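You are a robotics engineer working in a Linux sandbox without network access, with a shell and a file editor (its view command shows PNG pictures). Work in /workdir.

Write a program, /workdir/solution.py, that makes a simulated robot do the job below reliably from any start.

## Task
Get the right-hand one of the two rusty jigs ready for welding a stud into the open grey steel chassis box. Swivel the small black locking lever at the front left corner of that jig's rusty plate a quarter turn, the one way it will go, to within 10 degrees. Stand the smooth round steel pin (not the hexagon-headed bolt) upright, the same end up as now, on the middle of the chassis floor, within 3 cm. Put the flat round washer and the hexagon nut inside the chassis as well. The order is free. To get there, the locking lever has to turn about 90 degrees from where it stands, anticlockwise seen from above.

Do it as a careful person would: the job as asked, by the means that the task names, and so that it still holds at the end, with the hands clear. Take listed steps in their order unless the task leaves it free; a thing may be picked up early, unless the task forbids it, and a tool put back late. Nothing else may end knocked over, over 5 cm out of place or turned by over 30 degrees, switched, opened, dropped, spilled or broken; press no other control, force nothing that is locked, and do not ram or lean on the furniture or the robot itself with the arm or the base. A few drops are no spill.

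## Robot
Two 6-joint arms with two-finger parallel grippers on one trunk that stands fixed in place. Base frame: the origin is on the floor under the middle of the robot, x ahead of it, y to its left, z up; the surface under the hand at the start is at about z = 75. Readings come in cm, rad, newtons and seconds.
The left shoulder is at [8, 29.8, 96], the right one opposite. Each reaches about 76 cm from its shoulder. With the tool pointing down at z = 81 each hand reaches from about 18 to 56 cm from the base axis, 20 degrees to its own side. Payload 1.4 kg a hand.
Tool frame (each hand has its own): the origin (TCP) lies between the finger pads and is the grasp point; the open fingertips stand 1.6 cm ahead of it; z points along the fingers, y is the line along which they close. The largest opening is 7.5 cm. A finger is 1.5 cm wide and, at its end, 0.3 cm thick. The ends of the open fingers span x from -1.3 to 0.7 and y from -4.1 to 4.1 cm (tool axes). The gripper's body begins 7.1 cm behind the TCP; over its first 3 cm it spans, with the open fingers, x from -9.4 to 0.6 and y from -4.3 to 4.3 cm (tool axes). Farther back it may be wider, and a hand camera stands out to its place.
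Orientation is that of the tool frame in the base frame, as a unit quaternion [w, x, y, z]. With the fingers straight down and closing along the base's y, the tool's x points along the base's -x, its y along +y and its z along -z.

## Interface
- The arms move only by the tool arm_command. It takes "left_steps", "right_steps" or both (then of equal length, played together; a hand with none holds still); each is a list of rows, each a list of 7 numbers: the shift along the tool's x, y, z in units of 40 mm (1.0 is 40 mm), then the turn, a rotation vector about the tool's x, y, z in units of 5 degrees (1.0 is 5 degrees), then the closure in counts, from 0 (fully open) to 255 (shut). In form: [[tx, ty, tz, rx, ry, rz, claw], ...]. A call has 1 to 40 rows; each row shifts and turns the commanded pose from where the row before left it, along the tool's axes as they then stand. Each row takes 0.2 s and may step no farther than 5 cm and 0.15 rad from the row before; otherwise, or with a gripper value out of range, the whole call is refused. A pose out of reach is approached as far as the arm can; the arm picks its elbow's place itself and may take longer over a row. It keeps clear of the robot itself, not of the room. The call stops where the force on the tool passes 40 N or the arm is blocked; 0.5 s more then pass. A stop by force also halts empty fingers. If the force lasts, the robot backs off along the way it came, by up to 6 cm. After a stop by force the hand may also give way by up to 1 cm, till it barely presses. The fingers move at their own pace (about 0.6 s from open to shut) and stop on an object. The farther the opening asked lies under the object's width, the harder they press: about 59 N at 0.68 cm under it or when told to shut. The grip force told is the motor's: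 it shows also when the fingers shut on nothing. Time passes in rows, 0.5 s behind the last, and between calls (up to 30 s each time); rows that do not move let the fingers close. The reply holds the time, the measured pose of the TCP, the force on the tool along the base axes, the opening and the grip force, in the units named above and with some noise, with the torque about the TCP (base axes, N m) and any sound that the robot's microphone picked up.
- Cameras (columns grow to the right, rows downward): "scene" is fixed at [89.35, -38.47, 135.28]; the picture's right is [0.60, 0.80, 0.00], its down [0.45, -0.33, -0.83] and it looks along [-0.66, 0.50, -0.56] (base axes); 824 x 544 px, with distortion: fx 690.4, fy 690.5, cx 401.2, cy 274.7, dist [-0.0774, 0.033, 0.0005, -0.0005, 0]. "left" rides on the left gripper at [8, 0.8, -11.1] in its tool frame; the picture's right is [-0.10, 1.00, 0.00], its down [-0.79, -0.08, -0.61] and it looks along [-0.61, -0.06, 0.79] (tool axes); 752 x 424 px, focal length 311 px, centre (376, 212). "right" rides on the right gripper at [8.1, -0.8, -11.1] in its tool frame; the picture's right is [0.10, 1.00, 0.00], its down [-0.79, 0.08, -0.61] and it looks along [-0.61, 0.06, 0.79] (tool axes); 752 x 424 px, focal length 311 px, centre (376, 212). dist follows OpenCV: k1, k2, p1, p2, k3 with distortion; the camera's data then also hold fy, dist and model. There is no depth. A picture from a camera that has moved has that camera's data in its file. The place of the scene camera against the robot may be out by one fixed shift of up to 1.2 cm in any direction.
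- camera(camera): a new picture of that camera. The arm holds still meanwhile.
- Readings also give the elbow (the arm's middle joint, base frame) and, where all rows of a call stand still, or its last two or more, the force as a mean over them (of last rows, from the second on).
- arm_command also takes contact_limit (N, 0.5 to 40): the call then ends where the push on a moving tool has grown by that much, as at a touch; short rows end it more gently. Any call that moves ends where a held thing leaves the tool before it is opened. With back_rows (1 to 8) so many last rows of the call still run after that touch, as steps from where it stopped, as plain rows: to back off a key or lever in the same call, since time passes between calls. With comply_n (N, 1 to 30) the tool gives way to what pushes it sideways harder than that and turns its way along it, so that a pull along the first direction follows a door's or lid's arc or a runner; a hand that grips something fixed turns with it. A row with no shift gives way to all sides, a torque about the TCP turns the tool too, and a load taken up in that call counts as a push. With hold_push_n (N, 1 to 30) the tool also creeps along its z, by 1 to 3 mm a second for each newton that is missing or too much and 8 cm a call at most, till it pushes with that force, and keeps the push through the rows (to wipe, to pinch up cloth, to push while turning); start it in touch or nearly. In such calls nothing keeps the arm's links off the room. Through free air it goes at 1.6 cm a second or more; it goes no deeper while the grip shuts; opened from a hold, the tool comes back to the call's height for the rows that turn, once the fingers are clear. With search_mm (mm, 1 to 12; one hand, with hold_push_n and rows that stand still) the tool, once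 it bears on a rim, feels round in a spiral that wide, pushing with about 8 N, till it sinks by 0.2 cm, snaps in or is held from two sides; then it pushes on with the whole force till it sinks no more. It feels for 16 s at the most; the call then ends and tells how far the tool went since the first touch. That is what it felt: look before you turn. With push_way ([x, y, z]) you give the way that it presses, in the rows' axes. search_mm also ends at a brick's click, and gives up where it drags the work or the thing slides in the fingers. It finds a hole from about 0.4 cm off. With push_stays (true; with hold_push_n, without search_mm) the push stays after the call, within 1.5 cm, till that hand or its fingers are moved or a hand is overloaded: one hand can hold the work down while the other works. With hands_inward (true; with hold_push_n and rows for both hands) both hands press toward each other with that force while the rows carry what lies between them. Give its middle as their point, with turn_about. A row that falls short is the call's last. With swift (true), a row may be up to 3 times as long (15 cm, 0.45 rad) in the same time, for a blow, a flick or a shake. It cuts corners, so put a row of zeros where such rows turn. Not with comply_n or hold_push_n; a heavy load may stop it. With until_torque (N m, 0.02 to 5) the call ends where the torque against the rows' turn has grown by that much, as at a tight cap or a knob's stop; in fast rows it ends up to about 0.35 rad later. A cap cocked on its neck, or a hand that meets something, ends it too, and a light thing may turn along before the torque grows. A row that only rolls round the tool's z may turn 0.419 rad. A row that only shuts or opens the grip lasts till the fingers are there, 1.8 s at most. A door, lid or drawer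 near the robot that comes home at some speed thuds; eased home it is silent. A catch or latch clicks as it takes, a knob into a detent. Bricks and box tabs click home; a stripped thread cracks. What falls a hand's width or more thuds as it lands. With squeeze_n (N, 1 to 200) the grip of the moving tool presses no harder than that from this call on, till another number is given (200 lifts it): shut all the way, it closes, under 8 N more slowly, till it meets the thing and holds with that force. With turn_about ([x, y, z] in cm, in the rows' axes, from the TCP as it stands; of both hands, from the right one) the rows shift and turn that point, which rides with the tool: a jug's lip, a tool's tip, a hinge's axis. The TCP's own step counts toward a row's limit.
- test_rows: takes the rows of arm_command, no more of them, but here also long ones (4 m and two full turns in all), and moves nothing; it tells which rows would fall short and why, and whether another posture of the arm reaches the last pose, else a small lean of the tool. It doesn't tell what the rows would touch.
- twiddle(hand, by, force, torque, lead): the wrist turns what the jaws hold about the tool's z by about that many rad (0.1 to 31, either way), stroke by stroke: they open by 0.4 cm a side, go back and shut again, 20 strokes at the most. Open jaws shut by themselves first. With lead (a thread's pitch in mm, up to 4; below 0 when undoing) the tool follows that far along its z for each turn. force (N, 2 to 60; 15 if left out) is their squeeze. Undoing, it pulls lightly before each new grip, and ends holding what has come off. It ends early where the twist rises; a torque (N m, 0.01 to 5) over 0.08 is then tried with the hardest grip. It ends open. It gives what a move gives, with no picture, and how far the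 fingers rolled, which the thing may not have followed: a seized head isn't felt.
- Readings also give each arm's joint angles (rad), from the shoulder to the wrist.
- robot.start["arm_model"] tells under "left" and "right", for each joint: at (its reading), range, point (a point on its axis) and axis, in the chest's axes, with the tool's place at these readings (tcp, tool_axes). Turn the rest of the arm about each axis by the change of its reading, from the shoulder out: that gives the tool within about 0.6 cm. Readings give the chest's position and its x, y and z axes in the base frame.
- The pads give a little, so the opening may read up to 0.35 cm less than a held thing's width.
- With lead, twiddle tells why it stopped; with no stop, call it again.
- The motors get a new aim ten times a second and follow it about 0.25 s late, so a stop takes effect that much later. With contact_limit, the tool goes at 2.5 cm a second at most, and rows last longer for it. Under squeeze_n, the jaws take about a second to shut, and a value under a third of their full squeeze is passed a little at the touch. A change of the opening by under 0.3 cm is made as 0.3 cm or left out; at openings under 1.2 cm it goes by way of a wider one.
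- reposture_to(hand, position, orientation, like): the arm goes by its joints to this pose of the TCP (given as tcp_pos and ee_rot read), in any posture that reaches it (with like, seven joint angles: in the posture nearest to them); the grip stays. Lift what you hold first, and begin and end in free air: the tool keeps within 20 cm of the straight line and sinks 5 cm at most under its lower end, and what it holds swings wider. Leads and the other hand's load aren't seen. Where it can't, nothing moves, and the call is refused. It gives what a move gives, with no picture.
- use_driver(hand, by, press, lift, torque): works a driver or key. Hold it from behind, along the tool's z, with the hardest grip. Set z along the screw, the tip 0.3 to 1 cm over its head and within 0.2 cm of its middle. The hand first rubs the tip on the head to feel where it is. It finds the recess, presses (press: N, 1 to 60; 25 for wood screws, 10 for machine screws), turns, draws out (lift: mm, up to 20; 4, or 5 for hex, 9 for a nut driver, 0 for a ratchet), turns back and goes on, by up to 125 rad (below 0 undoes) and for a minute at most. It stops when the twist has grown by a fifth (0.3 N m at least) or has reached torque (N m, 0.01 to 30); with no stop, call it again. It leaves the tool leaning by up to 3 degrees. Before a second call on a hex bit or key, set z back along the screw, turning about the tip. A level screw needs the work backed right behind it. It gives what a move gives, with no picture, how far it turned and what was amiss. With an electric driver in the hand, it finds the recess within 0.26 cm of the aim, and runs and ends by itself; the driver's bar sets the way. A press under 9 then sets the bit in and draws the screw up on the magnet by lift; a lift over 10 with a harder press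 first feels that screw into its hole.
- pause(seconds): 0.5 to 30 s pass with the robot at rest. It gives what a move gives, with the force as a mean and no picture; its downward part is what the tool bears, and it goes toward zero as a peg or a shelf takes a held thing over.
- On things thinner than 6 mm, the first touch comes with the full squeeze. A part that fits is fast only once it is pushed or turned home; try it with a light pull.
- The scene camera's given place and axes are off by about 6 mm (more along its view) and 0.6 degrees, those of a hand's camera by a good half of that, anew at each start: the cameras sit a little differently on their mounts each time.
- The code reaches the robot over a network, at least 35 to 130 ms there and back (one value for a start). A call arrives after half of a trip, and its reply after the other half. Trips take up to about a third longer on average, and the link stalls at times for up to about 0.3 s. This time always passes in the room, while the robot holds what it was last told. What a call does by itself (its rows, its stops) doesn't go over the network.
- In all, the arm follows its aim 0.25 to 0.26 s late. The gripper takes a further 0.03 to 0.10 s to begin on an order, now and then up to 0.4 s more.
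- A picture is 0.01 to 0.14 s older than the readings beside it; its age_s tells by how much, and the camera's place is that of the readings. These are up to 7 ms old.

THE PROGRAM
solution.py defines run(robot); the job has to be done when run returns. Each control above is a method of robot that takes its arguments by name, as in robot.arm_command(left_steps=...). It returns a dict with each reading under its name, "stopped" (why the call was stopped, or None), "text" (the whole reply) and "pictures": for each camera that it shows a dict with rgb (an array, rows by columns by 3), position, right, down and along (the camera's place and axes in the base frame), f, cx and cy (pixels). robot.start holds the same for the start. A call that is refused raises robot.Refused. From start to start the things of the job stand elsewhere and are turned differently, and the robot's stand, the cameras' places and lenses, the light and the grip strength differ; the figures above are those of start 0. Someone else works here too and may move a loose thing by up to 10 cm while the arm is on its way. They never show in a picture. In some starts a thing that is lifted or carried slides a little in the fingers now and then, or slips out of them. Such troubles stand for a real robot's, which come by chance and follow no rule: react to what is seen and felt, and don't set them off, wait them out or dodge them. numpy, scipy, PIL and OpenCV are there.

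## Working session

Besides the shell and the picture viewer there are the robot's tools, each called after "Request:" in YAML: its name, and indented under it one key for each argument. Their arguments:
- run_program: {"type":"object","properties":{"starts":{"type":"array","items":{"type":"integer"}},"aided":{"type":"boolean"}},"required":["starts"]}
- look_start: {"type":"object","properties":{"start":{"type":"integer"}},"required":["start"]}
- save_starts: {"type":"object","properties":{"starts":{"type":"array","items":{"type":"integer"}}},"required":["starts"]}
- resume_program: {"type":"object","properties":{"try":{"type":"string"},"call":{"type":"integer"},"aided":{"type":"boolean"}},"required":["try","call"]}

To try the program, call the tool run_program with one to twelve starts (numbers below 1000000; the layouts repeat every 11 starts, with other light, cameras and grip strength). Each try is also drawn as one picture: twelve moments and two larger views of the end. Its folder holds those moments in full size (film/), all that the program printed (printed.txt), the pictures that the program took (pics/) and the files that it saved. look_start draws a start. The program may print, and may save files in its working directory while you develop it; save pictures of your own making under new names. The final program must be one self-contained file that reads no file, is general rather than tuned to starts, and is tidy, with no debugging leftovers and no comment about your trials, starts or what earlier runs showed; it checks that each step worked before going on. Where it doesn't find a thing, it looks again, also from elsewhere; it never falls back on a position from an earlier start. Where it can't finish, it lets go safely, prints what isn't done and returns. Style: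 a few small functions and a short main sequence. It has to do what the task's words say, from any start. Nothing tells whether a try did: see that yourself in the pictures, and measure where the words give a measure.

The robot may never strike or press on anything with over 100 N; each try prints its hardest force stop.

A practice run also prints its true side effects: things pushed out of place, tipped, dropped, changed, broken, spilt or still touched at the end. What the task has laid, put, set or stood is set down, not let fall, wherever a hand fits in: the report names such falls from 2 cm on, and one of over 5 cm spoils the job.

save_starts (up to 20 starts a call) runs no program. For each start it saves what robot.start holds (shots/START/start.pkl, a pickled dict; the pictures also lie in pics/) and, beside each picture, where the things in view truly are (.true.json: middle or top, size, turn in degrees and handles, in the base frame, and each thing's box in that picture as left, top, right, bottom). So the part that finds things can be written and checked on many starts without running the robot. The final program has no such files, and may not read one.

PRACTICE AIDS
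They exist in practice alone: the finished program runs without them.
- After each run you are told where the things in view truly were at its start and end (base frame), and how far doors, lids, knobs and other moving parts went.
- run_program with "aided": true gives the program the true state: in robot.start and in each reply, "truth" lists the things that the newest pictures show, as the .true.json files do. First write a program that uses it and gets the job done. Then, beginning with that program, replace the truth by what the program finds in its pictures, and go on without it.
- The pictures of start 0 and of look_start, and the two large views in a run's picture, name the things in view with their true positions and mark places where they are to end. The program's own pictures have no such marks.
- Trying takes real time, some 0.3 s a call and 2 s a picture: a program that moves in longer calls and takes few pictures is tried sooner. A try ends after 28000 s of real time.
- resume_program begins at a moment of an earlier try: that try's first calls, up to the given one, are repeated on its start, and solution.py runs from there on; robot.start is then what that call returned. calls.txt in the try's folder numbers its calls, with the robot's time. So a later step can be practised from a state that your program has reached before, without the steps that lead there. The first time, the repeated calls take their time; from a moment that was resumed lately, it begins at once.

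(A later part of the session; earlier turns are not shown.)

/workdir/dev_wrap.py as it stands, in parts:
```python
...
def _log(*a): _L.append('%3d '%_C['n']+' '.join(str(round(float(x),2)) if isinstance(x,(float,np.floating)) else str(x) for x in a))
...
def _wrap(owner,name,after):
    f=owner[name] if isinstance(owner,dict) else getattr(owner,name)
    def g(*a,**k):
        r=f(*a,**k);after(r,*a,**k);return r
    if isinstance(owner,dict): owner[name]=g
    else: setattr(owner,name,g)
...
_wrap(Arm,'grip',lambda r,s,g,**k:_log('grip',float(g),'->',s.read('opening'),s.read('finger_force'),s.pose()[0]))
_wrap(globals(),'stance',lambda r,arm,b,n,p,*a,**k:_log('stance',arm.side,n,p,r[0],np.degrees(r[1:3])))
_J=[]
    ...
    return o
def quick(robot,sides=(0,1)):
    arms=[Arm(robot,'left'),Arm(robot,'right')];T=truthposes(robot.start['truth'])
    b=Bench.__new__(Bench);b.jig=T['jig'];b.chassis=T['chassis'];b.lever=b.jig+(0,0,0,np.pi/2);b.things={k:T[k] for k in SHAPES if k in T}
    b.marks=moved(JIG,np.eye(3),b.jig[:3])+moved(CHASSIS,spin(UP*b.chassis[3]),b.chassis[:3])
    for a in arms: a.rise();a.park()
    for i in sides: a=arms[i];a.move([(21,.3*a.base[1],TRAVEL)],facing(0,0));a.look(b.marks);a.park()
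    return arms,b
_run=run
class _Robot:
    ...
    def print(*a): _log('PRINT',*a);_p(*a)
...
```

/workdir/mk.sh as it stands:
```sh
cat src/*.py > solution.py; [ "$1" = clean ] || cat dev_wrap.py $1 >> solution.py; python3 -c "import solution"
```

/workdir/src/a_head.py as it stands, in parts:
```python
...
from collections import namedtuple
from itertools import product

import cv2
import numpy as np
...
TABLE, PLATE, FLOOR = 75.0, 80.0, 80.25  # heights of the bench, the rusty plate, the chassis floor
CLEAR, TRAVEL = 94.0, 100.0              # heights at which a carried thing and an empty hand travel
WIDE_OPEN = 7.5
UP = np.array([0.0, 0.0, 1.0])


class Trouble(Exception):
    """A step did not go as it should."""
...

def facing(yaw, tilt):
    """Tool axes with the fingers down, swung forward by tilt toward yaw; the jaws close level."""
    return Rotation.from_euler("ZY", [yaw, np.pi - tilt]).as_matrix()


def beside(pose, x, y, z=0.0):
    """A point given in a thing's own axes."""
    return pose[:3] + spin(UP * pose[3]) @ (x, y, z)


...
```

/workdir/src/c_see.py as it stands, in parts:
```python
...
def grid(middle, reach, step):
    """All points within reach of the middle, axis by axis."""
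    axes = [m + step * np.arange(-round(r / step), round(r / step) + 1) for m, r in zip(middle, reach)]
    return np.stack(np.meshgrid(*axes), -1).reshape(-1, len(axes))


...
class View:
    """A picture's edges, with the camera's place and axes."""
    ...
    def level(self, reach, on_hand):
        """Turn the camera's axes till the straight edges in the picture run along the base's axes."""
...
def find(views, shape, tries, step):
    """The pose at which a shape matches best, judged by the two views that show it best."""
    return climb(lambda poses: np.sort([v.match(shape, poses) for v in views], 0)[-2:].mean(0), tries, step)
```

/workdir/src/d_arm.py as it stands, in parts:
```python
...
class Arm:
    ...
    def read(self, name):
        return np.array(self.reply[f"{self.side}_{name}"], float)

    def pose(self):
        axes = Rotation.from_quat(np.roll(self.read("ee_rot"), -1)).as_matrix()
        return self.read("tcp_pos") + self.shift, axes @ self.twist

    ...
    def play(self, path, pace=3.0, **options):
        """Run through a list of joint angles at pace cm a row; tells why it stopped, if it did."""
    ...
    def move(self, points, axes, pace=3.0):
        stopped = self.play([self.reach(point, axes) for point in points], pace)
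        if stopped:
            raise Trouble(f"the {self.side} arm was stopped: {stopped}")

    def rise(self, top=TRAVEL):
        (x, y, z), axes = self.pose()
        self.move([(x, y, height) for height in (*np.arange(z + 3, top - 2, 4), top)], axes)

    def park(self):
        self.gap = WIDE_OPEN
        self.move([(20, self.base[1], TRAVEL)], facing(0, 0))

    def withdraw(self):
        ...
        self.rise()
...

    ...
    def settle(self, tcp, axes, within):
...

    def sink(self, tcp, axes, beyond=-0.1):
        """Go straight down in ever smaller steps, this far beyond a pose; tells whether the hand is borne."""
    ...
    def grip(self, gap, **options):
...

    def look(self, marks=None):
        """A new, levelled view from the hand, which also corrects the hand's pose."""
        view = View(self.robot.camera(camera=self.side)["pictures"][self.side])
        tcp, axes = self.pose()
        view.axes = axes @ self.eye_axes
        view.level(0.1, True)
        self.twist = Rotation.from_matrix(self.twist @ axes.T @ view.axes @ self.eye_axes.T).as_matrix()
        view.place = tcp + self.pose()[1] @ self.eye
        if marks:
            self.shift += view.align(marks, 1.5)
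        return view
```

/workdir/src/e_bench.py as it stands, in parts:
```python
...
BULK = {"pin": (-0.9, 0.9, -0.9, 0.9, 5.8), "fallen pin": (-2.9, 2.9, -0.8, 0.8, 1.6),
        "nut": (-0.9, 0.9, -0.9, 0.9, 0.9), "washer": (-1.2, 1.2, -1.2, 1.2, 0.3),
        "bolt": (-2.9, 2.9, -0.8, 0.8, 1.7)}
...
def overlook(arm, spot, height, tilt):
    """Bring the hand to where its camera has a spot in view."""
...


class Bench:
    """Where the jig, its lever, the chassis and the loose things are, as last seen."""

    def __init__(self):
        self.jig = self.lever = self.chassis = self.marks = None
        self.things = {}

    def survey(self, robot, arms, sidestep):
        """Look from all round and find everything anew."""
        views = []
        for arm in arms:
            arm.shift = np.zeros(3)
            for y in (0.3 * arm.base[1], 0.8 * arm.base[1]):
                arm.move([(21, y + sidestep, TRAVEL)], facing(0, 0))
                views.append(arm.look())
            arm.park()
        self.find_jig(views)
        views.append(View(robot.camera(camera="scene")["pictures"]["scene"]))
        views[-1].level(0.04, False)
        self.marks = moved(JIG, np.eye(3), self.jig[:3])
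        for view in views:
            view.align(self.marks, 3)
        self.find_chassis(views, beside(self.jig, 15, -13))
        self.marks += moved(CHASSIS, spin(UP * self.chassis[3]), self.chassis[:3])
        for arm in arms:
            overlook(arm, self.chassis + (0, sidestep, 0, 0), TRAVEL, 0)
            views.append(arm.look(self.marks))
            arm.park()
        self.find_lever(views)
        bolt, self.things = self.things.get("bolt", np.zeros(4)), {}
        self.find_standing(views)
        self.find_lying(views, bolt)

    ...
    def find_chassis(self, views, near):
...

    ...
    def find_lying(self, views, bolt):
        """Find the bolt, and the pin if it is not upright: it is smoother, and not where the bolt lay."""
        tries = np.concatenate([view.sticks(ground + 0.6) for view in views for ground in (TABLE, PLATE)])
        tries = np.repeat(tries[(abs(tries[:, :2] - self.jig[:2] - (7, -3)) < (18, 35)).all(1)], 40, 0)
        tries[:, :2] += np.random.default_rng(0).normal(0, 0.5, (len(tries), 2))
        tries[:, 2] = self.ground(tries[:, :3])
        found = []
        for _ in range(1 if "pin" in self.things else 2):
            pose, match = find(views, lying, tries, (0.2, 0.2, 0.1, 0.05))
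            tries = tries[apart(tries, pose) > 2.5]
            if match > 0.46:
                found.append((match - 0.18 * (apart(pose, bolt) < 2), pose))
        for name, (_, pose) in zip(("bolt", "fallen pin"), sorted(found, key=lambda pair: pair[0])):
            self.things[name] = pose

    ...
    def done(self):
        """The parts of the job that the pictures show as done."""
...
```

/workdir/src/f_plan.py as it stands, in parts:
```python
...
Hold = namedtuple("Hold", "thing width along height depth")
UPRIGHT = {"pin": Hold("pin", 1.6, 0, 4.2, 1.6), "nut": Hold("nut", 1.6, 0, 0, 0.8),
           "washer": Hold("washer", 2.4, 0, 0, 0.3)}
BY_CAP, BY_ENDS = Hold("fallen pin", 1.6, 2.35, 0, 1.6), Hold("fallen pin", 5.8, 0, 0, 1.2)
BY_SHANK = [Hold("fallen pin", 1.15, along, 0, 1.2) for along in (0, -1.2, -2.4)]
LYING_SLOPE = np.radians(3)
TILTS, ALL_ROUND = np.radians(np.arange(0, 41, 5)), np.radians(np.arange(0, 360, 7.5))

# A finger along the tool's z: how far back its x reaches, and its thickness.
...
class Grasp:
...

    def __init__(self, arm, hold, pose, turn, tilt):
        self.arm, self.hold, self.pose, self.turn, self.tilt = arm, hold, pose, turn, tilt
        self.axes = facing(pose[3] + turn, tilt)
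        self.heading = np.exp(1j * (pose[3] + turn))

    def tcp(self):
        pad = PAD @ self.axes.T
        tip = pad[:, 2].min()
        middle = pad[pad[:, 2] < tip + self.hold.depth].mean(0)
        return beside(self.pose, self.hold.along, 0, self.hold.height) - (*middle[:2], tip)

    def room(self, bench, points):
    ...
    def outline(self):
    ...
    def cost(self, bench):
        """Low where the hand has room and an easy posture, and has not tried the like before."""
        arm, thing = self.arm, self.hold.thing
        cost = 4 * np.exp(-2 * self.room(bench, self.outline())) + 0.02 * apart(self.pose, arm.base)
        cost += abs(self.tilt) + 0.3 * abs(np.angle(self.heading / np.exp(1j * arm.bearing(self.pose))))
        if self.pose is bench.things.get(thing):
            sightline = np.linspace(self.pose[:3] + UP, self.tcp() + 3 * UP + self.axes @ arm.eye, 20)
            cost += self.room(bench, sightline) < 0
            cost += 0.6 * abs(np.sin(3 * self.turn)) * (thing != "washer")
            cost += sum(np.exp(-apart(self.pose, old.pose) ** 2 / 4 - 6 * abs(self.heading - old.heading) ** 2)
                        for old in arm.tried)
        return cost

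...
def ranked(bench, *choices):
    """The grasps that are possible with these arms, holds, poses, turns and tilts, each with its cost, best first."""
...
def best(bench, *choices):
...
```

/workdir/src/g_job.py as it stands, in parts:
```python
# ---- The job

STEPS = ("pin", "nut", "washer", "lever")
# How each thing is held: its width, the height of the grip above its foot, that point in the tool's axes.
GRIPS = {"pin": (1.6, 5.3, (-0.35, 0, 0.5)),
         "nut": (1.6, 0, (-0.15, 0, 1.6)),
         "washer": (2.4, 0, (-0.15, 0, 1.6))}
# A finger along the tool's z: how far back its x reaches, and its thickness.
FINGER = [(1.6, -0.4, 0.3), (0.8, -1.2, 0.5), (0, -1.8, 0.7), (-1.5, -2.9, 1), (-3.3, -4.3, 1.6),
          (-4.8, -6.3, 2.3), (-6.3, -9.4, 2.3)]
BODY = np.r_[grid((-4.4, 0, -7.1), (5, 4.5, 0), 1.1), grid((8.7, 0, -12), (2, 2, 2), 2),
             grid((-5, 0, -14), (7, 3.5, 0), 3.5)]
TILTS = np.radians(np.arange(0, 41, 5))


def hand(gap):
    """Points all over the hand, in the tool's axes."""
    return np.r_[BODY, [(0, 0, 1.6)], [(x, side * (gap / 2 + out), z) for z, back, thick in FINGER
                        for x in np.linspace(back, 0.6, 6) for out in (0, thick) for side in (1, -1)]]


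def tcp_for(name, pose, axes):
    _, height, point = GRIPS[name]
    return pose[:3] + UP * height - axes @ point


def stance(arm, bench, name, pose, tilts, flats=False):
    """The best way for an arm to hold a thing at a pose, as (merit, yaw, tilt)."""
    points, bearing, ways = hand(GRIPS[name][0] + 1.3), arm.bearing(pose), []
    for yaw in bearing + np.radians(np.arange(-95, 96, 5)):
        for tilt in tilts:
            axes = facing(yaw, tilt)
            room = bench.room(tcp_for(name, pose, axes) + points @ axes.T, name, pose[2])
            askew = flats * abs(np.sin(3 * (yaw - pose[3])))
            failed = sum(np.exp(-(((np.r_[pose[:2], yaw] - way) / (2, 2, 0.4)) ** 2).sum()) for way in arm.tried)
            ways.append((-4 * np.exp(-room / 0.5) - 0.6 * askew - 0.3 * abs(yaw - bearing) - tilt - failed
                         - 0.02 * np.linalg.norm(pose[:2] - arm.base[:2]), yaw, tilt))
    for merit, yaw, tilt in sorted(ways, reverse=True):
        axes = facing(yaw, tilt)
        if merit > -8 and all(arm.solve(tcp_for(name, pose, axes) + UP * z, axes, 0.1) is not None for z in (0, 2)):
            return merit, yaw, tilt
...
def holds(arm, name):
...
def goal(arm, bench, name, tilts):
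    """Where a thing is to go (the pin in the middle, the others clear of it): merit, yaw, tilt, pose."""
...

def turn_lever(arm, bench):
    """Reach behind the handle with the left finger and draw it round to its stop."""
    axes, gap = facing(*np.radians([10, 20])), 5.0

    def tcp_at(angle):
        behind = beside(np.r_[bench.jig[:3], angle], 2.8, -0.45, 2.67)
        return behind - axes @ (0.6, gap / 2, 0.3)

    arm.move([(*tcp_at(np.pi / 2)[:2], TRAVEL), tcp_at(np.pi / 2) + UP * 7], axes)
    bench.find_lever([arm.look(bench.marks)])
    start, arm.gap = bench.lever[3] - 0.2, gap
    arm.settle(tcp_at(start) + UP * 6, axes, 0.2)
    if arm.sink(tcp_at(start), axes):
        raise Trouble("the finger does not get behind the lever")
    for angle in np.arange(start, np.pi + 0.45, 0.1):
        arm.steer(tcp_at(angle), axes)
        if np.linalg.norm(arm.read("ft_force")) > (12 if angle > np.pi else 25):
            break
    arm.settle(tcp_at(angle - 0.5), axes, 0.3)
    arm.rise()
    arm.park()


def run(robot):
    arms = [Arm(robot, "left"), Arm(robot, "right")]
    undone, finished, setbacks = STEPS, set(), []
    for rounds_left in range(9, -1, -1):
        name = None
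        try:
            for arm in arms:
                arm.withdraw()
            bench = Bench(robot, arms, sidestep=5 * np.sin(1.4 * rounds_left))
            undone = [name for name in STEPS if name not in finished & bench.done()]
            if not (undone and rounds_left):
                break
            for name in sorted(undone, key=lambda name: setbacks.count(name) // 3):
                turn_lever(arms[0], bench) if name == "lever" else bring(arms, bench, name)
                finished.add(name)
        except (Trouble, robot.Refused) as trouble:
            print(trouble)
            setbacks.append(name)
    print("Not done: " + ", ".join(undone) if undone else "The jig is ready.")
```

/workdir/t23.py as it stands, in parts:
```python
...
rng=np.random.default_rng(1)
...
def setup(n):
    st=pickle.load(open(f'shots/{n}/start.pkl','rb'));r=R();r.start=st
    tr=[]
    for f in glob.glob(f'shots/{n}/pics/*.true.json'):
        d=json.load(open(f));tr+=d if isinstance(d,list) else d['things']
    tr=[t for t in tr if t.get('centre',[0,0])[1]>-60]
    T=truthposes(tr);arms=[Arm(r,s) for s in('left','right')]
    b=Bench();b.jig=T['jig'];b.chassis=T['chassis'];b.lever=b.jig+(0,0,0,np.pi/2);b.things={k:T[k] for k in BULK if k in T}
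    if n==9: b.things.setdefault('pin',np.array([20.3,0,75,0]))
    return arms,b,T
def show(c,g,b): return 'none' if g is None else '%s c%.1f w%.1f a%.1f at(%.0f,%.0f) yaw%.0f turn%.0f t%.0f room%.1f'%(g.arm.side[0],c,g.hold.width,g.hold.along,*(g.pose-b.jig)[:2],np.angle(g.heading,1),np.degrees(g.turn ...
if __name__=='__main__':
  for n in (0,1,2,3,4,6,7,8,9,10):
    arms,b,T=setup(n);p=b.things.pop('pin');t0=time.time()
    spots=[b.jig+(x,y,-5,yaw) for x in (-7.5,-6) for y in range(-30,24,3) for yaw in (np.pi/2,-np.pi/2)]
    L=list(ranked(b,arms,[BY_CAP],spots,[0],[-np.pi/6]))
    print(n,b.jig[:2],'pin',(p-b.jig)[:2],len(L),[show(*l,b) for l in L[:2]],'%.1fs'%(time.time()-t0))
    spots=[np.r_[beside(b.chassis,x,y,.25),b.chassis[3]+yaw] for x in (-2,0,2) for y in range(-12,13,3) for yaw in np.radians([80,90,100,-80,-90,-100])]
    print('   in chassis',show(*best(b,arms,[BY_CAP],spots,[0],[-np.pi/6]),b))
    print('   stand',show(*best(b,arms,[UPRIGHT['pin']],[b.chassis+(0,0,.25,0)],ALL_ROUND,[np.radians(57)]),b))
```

```bash
cd /workdir && python3 - <<'E'
s=open('src/a_head.py').read()
s=s.replace('''def facing(yaw, tilt):
    """Tool axes with the fingers down, swung forward by tilt toward yaw; the jaws close level."""
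    return Rotation.from_euler("ZY", [yaw, np.pi - tilt]).as_matrix()''','''def facing(yaw, tilt, lean=0.0):
    """Tool axes with the fingers down, swung forward by tilt toward yaw and sideways by lean."""
    return Rotation.from_euler("ZXY", [yaw, lean, np.pi - tilt]).as_matrix()''')
open('src/a_head.py','w').write(s)
s=open('src/f_plan.py').read()
s=s.replace('''    def __init__(self, arm, hold, pose, turn, tilt):''','''    def __init__(self, arm, hold, pose, turn, tilt, lean=0.0):''')
s=s.replace("facing(pose[3] + turn, tilt)","facing(pose[3] + turn, tilt, lean)")
s=s.replace("tip = pad[:, 2].min()","tip = pad[:, 2].min() - abs(self.axes[2, 1]) * (self.hold.width / 2 + 0.95)")
s=s.replace("cost += abs(self.tilt) +","cost += abs(self.tilt) + 2 * abs(self.axes[2, 1]) +")
open('src/f_plan.py','w').write(s)
E
cat > t24.py <<'E'
from t23 import *
from multiprocessing import Pool
def job(n):
    arms,b,T=setup(n);p=b.things.pop('pin');out=[];rng=np.random.default_rng(n)
    for yaw in np.arange(0,6.2,np.pi/4)+rng.uniform(-.4,.4):
        q=np.r_[p[:2]+rng.normal(0,.7,2)+2*np.array([np.cos(yaw),np.sin(yaw)]),75,yaw]
        if (q-b.jig)[0]<-10.8: continue
        b.things['fallen pin']=q;t0=time.time();tl=np.radians(np.arange(-20,41,10))
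        c,g=best(b,arms,BY_SHANK+[BY_CAP],[q],np.radians([-30,-15,0,15,30,150,165,180,195,210]),tl,[-.4,-.2,0,.2,.4])
        out.append('%s %s'%(np.r_[(q-b.jig)[:2],np.degrees(yaw)].round().astype(int),'none' if g is None else 'c%.1f r%.1f l%.1f'%(c,g.room(b,g.outline()),g.axes[2,1])))
    return '%d %.0fs '%(n,time.time()-t0)+' | '.join(out)
with Pool(2) as P:
    for o in P.map(job,(0,1,2,3,4,6,7,8,9,10)): print(o)
E
python3 t24.py
```

```text
0 2s [-4 -2  6] c2.6 r1.0 l0.0 | [-4 -2 51] c2.3 r1.5 l-0.2 | [-6  0 96] c1.5 r1.7 l0.2 | [ -7  -2 141] c1.5 r1.6 l0.0 | [ -9  -4 186] c2.5 r1.1 l0.0 | [ -7  -6 231] c2.5 r1.0 l-0.2 | [ -6  -6 276] c1.7 r2.1 l-0.2 | [ -5  -5 321] c1.6 r1.4 l0.0
1 2s [ -1 -11   1] c5.6 r0.3 l-0.2 | [-3 -9 46] c3.2 r0.7 l0.0 | [ -3 -10  91] c3.2 r0.7 l-0.4 | [ -5 -10 136] c4.6 r0.2 l0.4 | [ -5 -11 181] c3.6 r0.8 l-0.4 | [ -5 -13 226] c1.4 r1.9 l0.0 | [ -4 -14 271] c2.2 r1.2 l0.4 | [ -2 -13 316] c3.2 r0.8 l0.4
2 3s [ -5 -22 -11] c2.0 r1.3 l0.0 | [ -6 -19  34] c1.3 r1.4 l-0.0 | [ -5 -19  79] c1.6 r1.4 l0.0 | [ -7 -19 124] c1.2 r1.6 l0.0 | [ -9 -20 169] c1.8 r1.6 l0.0 | [ -8 -23 214] c1.8 r1.8 l-0.2 | [ -7 -23 259] c1.2 r2.1 l-0.2 | [ -5 -22 304] c1.2 r1.6 l0.0
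3 3s [ -3 -13 -19] c3.0 r0.7 l0.2 | [ -1 -12  26] c3.3 r0.8 l-0.2 | [ -2 -12  71] c3.6 r0.5 l-0.4 | [ -4 -11 116] c2.8 r0.7 l0.4 | [ -2 -11 161] c6.6 r-0.0 l0.4 | [ -5 -13 206] c2.2 r1.2 l0.0 | [ -4 -15 251] c2.4 r0.8 l-0.2 | [ -2 -14 296] c3.5 r0.6 l0.4
4 2s [ -2 -23  20] c6.4 r-0.0 l-0.4 | [ -2 -24  65] c4.8 r0.4 l-0.2 | [ -4 -23 110] c4.8 r0.3 l0.4 | [ -5 -25 155] c3.6 r0.3 l0.4 | [ -5 -25 200] c4.3 r0.3 l0.2 | [ -3 -26 245] c2.3 r1.0 l-0.2 | [ -2 -27 290] c5.2 r0.1 l0.4 | [  0 -27 335] none
6 3s [-4  1  2] c2.8 r1.3 l-0.2 | [-6  5 47] c1.3 r1.5 l0.0 | [-6  5 92] c1.5 r1.4 l0.2 | [ -7   4 137] c1.6 r1.4 l-0.0 | [ -8   2 182] c2.0 r1.3 l0.0 | [ -9   0 227] c1.2 r1.5 l0.0 | [ -6   0 272] c1.4 r2.3 l0.2 | [ -4   2 317] c1.9 r1.1 l-0.0
7 2s [  0 -19   6] c6.6 r0.2 l0.4 | [ -2 -18  51] c3.4 r0.5 l-0.2 | [ -3 -17  96] c3.2 r0.5 l-0.4 | [ -3 -18 141] c4.2 r0.3 l-0.4 | [ -5 -19 186] c3.3 r0.4 l-0.2 | [ -3 -21 231] c3.3 r0.5 l-0.2 | [ -3 -21 276] c3.9 r0.3 l-0.4 | [  0 -21 321] none
8 2s [-4  6 -8] c2.4 r1.0 l0.0 | [-4  7 37] c1.9 r1.2 l0.0 | [-5  9 82] c1.7 r1.2 l0.2 | [ -6   9 127] c1.5 r1.0 l0.0 | [ -6   8 172] c1.9 r0.7 l-0.2 | [ -7   7 217] c1.4 r1.0 l0.0 | [ -5   5 262] c2.9 r1.0 l-0.4 | [ -4   6 307] c2.0 r0.9 l0.2
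9 2s [ -7 -17  17] c3.5 r0.3 l0.0 | [ -8 -14  62] c1.8 r1.4 l-0.0 | [-10 -14 107] c1.9 r1.4 l-0.4 | [ -9 -18 242] c1.9 r1.3 l0.2 | [ -7 -17 287] c1.6 r1.4 l-0.0 | [ -8 -18 332] c3.6 r0.3 l0.0
10 2s [-4 -3 21] c5.3 r0.4 l0.2 | [-4 -2 66] c2.2 r1.4 l-0.2 | [ -6  -1 111] c1.8 r0.7 l0.0 | [ -7  -2 156] c4.3 r0.3 l-0.0 | [ -8  -5 201] c7.2 r-0.0 l0.0 | [ -7  -6 246] c1.9 r1.3 l-0.2 | [ -5  -6 291] c2.5 r1.2 l0.2 | [ -4  -4 336] c5.9 r-0.0 l-0.0
```

```bash
cd /workdir && python3 - <<'E'
s=open('src/f_plan.py').read()
s=s.replace('''BY_CAP, BY_ENDS = Hold("fallen pin", 1.6, 2.35, 0, 1.6), Hold("fallen pin", 5.8, 0, 0, 1.2)
''','''BY_CAP = Hold("fallen pin", 1.6, 2.35, 0, 1.6)
''')
s=s.replace('''LYING_SLOPE = np.radians(3)
TILTS, ALL_ROUND = np.radians(np.arange(0, 41, 5)), np.radians(np.arange(0, 360, 7.5))
''','''BACKHAND, RIGHTING = np.radians([-30, 87])  # the tilt at a lying pin's cap, and the swing that rights it
TILTS, ALL_ROUND = np.radians(np.arange(0, 41, 5)), np.radians(np.arange(0, 360, 5))
LENGTHWISE = np.radians([-30, -15, 0, 15, 30, 150, 165, 180, 195, 210])
''')
s+='''

def into_chassis(bench, take):
    """The best grasp to set a thing down with: the pin upright in the middle, the others clear of it."""
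    hold = UPRIGHT.get(take.hold.thing, UPRIGHT["pin"])
    places = [(0, 0)] if hold.thing == "pin" else product((-3, 0), (-11, -7, 7, 11))
    spots = [np.r_[beside(bench.chassis, x, y, FLOOR - PLATE), 0] for x, y in places]
    return best(bench, [take.arm], [hold], spots, ALL_ROUND, [take.tilt + RIGHTING * (take.hold is BY_CAP)])


def into_the_open(bench, take):
    """The best grasp to lay the fallen pin down with, where a hand has room to take it by its cap."""
    spots = grid(bench.jig + (-7, -3, TABLE - PLATE, 0), (0, 27, 0, 0), 3)
    spots = np.r_[spots + (0, 0, 0, np.pi / 2), spots - (0, 0, 0, np.pi / 2)]
    ways = [(np.inf, None)]
    for later, again in ranked(bench, bench.arms, [BY_CAP], spots, [0], [BACKHAND]):
        cost, give = best(bench, [take.arm], [take.hold], [again.pose], [np.pi * (take.turn > 1)], [take.tilt])
        ways.append((cost + later, give))
    return min(ways, key=first)


def plan(bench, goal, holds, turns, tilts, leans=(0,)):
    """The best grasp to take a thing up with, counting that of its goal."""
    name = holds[0].thing
    if name not in bench.things:
        raise Trouble(f"the {name} is not to be seen")
    takes = [best(bench, [arm], holds, [bench.things[name]], turns, [tilt], leans)
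             for arm in bench.arms for tilt in tilts]
    cost, take = min(((cost + goal(bench, take)[0] if take else cost, take) for cost, take in takes), key=first)
    if cost == np.inf:
        raise Trouble(f"neither hand can bring the {name}")
    return take


'''
open('src/f_plan.py','w').write(s)
s=open('src/a_head.py').read()
s=s.replace('from itertools import product\n','from itertools import product\nfrom operator import itemgetter\n').replace('UP = np.array([0.0, 0.0, 1.0])\n','UP = np.array([0.0, 0.0, 1.0])\nfirst = itemgetter(0)\n')
open('src/a_head.py','w').write(s)
s=open('src/e_bench.py').read()
s=s.replace('key=lambda pair: pair[0]','key=first')
s=s.replace('''    def __init__(self):
        self.jig = self.lever = self.chassis = self.marks = None
        self.things = {}

    def survey(self, robot, arms, sidestep):''','''    def __init__(self, robot):
        self.robot, self.arms = robot, [Arm(robot, "left"), Arm(robot, "right")]
        self.jig = self.lever = self.chassis = self.marks = None
        self.things = {}

    def survey(self, sidestep):''').replace('for arm in arms:','for arm in self.arms:').replace('View(robot.camera','View(self.robot.camera')
open('src/e_bench.py','w').write(s)
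old=open('src/g_job.py').read()
lever=old[old.index('def turn_lever'):old.index('def run(')]
open('src/g_job.py','w').write('''# ---- The job

def sight(bench, grasp, rise):
    """Find a thing anew from close by, within rise of the height it was thought to have."""
    view = grasp.arm.look(bench.marks if rise else None)
    tries = grid(grasp.pose, (0.9 + 2 * rise, 0.9 + 2 * rise, rise, 0.3), 0.15)
    pose, match = find([view], SHAPES[grasp.hold.thing], tries, (0.1, 0.1, rise / 3, 0.1))
    if match < (0.4 if rise else 0.25):
        raise Trouble(f"the {grasp.hold.thing} is no longer where it was")
    grasp.pose = pose


def straddle(bench, grasp):
    """Set the fingertips on the ground on both sides of a low thing."""
    arm = grasp.arm
    for slack in (1, 1.3, 2, 3):
        if not arm.sink(grasp.tcp(), grasp.axes, 1.2):
            raise Trouble(f"there is no ground beside the {grasp.hold.thing}")
        grasp.pose[2] += arm.pose()[0][2] - grasp.tcp()[2]
        sight(bench, grasp, 0)
        if (abs((arm.pose()[0] - grasp.tcp()) @ grasp.axes) / slack < (0.15, 0.35, 1)).all():
            return
        arm.move([grasp.tcp() + 1.5 * UP], grasp.axes)
    raise Trouble(f"the fingers do not get round the {grasp.hold.thing}")


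def holding(grasp):
    return grasp.arm.gap == 0 and abs(grasp.arm.read("opening") - grasp.hold.width) < 0.45


def pick(bench, grasp):
    """Close in on a thing, finding it anew on the way down, and grip it."""
    arm, hold, (x, y, _) = grasp.arm, grasp.hold, grasp.tcp()
    arm.tried.append(grasp)
    arm.move([(x, y, TRAVEL), (x, y, CLEAR)], grasp.axes)
    arm.look(bench.marks)
    arm.grip(hold.width + 1.3)
    for height in (5, 2.2) if hold.height else (9, 3):
        arm.settle(grasp.tcp() + UP * height, grasp.axes, 0.1 * height)
        sight(bench, grasp, 0.3)
    if not hold.height:
        straddle(bench, grasp)
    elif arm.sink(grasp.tcp(), grasp.axes):
        raise Trouble(f"something is in the way of the {hold.thing}")
    arm.grip(0, squeeze_n=25)
    arm.grip(0, squeeze_n=200)
    if not holding(grasp):
        raise Trouble(f"the fingers missed the {hold.thing}")


def lift(bench, grasp):
    """Raise the held thing, first drawing it out from under whatever overhangs it."""
    arm, (x0, x1, y0, y1, _) = grasp.arm, BULK[grasp.hold.thing]
    points = np.r_[grasp.outline(), [beside(grasp.pose, x, y, 1) for x in (x0, 0, x1) for y in (y0, y1)]]
    aside = max(grid(0.8 * UP, (4, 4, 0), 0.5),
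                key=lambda way: min(grasp.room(bench, points + way), 0.5) - 0.2 * np.linalg.norm(way[:2]))
    if aside[:2].any():
        arm.move([arm.pose()[0] + aside], arm.pose()[1], 1.0)
        grasp.pose[:2] += aside[:2]
    arm.rise(TRAVEL if "pin" in grasp.hold.thing else CLEAR + 1.6)


def put(grasp):
    """Set the held thing down, let go and lift the hand."""
    arm, hold, tcp = grasp.arm, grasp.hold, grasp.tcp()
    arm.move([(*tcp[:2], z) for z in np.linspace(arm.pose()[0][2], tcp[2] + 2.5, 4)], grasp.axes)
    if not arm.sink(tcp, grasp.axes, 2):
        raise Trouble(f"there is no ground under the {hold.thing}")
    if not holding(grasp):
        raise Trouble(f"the {hold.thing} has left the hand")
    arm.play([(arm.aim + arm.read("joint angles")) / 2])
    for wider in (0.6, 2) if hold.height else (0.8,):
        arm.grip(hold.width + wider)
    arm.rise()


def carry(bench, goal, *choices):
    """Take a thing to its goal; where that fails, put it back."""
    take = plan(bench, goal, *choices)
    arm, give = take.arm, goal(bench, take)[1]
    pick(bench, take)
    try:
        lift(bench, take)
        if goal is into_chassis:
            overlook(arm, give.pose, arm.pose()[0][2], min(give.tilt, 0.35))
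            view = arm.look(bench.marks)
            if view.match([CHASSIS], bench.chassis[None]) < 0.35:
                bench.find_chassis([view], bench.chassis[:3])
                give = goal(bench, take)[1] or take
        put(give)
    finally:
        if holding(take):
            arm.rise()
            put(take)
    arm.park()


def bring(bench, name):
    """Get a thing into the chassis; a pin that has fallen over is first laid where it can be righted."""
    if name == "pin" and "fallen pin" in bench.things:
        carry(bench, into_the_open, BY_SHANK, LENGTHWISE, np.radians(range(-20, 41, 10)), (-0.4, -0.2, 0, 0.2, 0.4))
        bench.survey(0)
        carry(bench, into_chassis, [BY_CAP], [0], BACKHAND + np.radians([-5, 0, 5]))
    else:
        carry(bench, into_chassis, [UPRIGHT[name]], ALL_ROUND, TILTS)


'''+lever+'''def run(robot):
    bench, attempts, finished = Bench(robot), [], set()
    steps = undone = ("pin", "nut", "washer", "lever")
    for rounds_left in range(16, -1, -1):
        try:
            for arm in bench.arms:
                arm.withdraw()
            bench.survey(sidestep=4 * np.sin(1.4 * (16 - rounds_left)))
            undone = [step for step in steps if step not in finished & bench.done()]
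            if not (undone and rounds_left):
                break
            step = min(undone, key=lambda step: attempts.count(step) // 4)
            attempts.append(step)
            if step == "lever":
                turn_lever(bench.arms[0], bench)
            else:
                bring(bench, step)
            finished.add(step)
        except (Trouble, robot.Refused) as trouble:
            print(trouble)
    print("Not done: " + ", ".join(undone) if undone else "The jig is ready.")
''')
s=open('dev_wrap.py').read()
a=s.index("_wrap(globals(),'stance'");b=s.index('\n',a)
s=s[:a]+'''def _show(g,b): return '%s %s a%.1f at %s yaw%.0f turn%.0f tilt%.0f lean%.1f room%.1f'%(g.arm.side,g.hold.thing,g.hold.along,g.pose,np.angle(g.heading,1),np.degrees(g.turn),np.degrees(g.tilt),g.axes[2,1],g.room(b,g.outline()))
_wrap(globals(),'plan',lambda r,b,goal,*a,**k:_log('PLAN',_show(r,b),'cost %.1f'%r.cost(b),'->',_show(goal(b,r)[1],b)))'''+s[b:]
a=s.index('def quick');b=s.index('_run=run')
s=s[:a]+s[b:]
open('dev_wrap.py','w').write(s)
s=open('t23.py').read()
s=s.replace(";arms=[Arm(r,s) for s in('left','right')]\n    b=Bench();","\n    b=Bench(r);arms=b.arms;")
s=s[:s.index("if __name__")]+'''if __name__=='__main__':
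  for n in (0,1,2,3,4,6,7,8,9,10):
    arms,b,T=setup(n)
    for name in ('pin','nut','washer'):
        if name not in b.things: continue
        t0=time.time();t=plan(b,into_chassis,[UPRIGHT[name]],ALL_ROUND,TILTS);c,g=into_chassis(b,t)
        print(n,name,show(t.cost(b),t,b),'->',show(c,g,b),'%.0fs'%(time.time()-t0));b.things[name]=g.pose
'''
s=s.replace(' w%.1f a%.1f','').replace('g.hold.width,g.hold.along,','')
open('t23.py','w').write(s)
E
sh mk.sh && python3 t23.py
```

```text
0 pin r c1.4 at(-6,-3) yaw63 turn300 t15 room1.4 -> r c1.3 at(15,-14) yaw35 turn35 t15 room3.1 6s
0 nut l c1.1 at(-8,9) yaw53 turn300 t5 room1.5 -> l c1.4 at(12,-7) yaw0 turn0 t5 room1.5 8s
0 washer l c1.3 at(-6,23) yaw90 turn210 t15 room1.5 -> l c1.7 at(15,-7) yaw0 turn0 t15 room1.3 8s
1 pin r c2.9 at(-4,-11) yaw86 turn20 t10 room0.6 -> r c1.2 at(15,-14) yaw30 turn30 t10 room2.7 6s
1 nut r c0.9 at(-9,-20) yaw65 turn120 t5 room1.7 -> r c1.3 at(12,-21) yaw0 turn0 t5 room1.5 7s
1 washer l c1.3 at(-1,20) yaw82 turn5 t10 room2.0 -> l c1.4 at(12,-7) yaw0 turn0 t10 room1.9 9s
2 pin r c1.4 at(-6,-21) yaw58 turn120 t15 room1.1 -> r c1.3 at(15,-14) yaw35 turn35 t15 room3.1 7s
2 nut r c1.3 at(-7,-15) yaw87 turn300 t20 room2.4 -> r c1.4 at(15,-21) yaw15 turn15 t20 room2.1 6s
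2 washer l c2.2 at(4,19) yaw88 turn345 t5 room0.7 -> l c1.5 at(12,-7) yaw0 turn0 t5 room1.4 5s
3 pin r c2.2 at(-3,-12) yaw-0 turn245 t10 room0.7 -> r c1.2 at(15,-14) yaw30 turn30 t10 room2.7 5s
3 nut l c1.2 at(-7,3) yaw-86 turn240 t10 room1.4 -> l c1.4 at(12,-7) yaw0 turn0 t10 room2.0 6s
3 washer l c1.0 at(-8,16) yaw-62 turn65 t15 room2.1 -> l c1.8 at(15,-7) yaw0 turn0 t15 room1.3 8s
4 pin r c2.2 at(-3,-24) yaw12 turn65 t10 room0.6 -> r c1.2 at(15,-14) yaw30 turn30 t10 room2.7 4s
4 nut l c1.1 at(-10,7) yaw-63 turn240 t10 room1.2 -> l c1.4 at(12,-7) yaw0 turn0 t10 room2.0 7s
4 washer l c1.3 at(-5,12) yaw-10 turn80 t5 room0.9 -> l c2.2 at(12,-3) yaw0 turn0 t5 room0.7 8s
6 pin l c1.2 at(-7,2) yaw-80 turn120 t20 room2.2 -> l c1.4 at(15,-14) yaw-35 turn325 t20 room3.4 6s
6 nut l c1.1 at(-8,8) yaw53 turn300 t5 room1.9 -> l c1.4 at(12,-7) yaw0 turn0 t5 room1.5 8s
6 washer l c1.0 at(-9,16) yaw-71 turn235 t15 room3.0 -> l c1.7 at(15,-7) yaw0 turn0 t15 room1.3 7s
7 pin r c3.2 at(-2,-19) yaw-0 turn205 t20 room0.5 -> r c1.4 at(18,-12) yaw30 turn30 t20 room3.8 8s
7 nut r c2.3 at(-5,-2) yaw157 turn190 t0 room1.0 -> r c1.8 at(22,-23) yaw120 turn120 t0 room1.4 7s
7 washer l c0.9 at(-8,18) yaw-65 turn175 t10 room2.6 -> l c1.6 at(13,-6) yaw20 turn20 t10 room1.6 7s
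8 pin l c1.3 at(-5,7) yaw-98 turn240 t20 room2.0 -> l c1.4 at(15,-14) yaw-35 turn325 t20 room3.4 7s
8 nut l c0.9 at(-9,12) yaw-98 turn180 t5 room3.6 -> l c1.4 at(12,-7) yaw0 turn0 t5 room1.5 7s
8 washer l c1.1 at(3,21) yaw5 turn230 t15 room1.6 -> l c1.7 at(15,-7) yaw0 turn0 t15 room1.3 8s
9 pin r c1.6 at(-10,-16) yaw29 turn295 t0 room0.7 -> r c1.0 at(15,-14) yaw25 turn25 t0 room1.8 6s
9 nut r c3.2 at(-5,10) yaw92 turn110 t5 room0.4 -> r c1.1 at(12,-21) yaw0 turn0 t5 room1.5 7s
9 washer l c0.7 at(3,23) yaw-10 turn210 t5 room2.3 -> l c1.6 at(12,-7) yaw0 turn0 t5 room1.4 10s
10 pin r c1.3 at(-5,-4) yaw107 turn60 t5 room1.4 -> r c1.0 at(15,-14) yaw30 turn30 t5 room2.3 5s
10 nut r c1.4 at(-7,8) yaw76 turn245 t5 room1.7 -> r c1.2 at(12,-21) yaw0 turn0 t5 room1.5 7s
10 washer l c0.9 at(-5,22) yaw-72 turn85 t5 room2.1 -> l c1.5 at(12,-7) yaw0 turn0 t5 room1.4 7s
```

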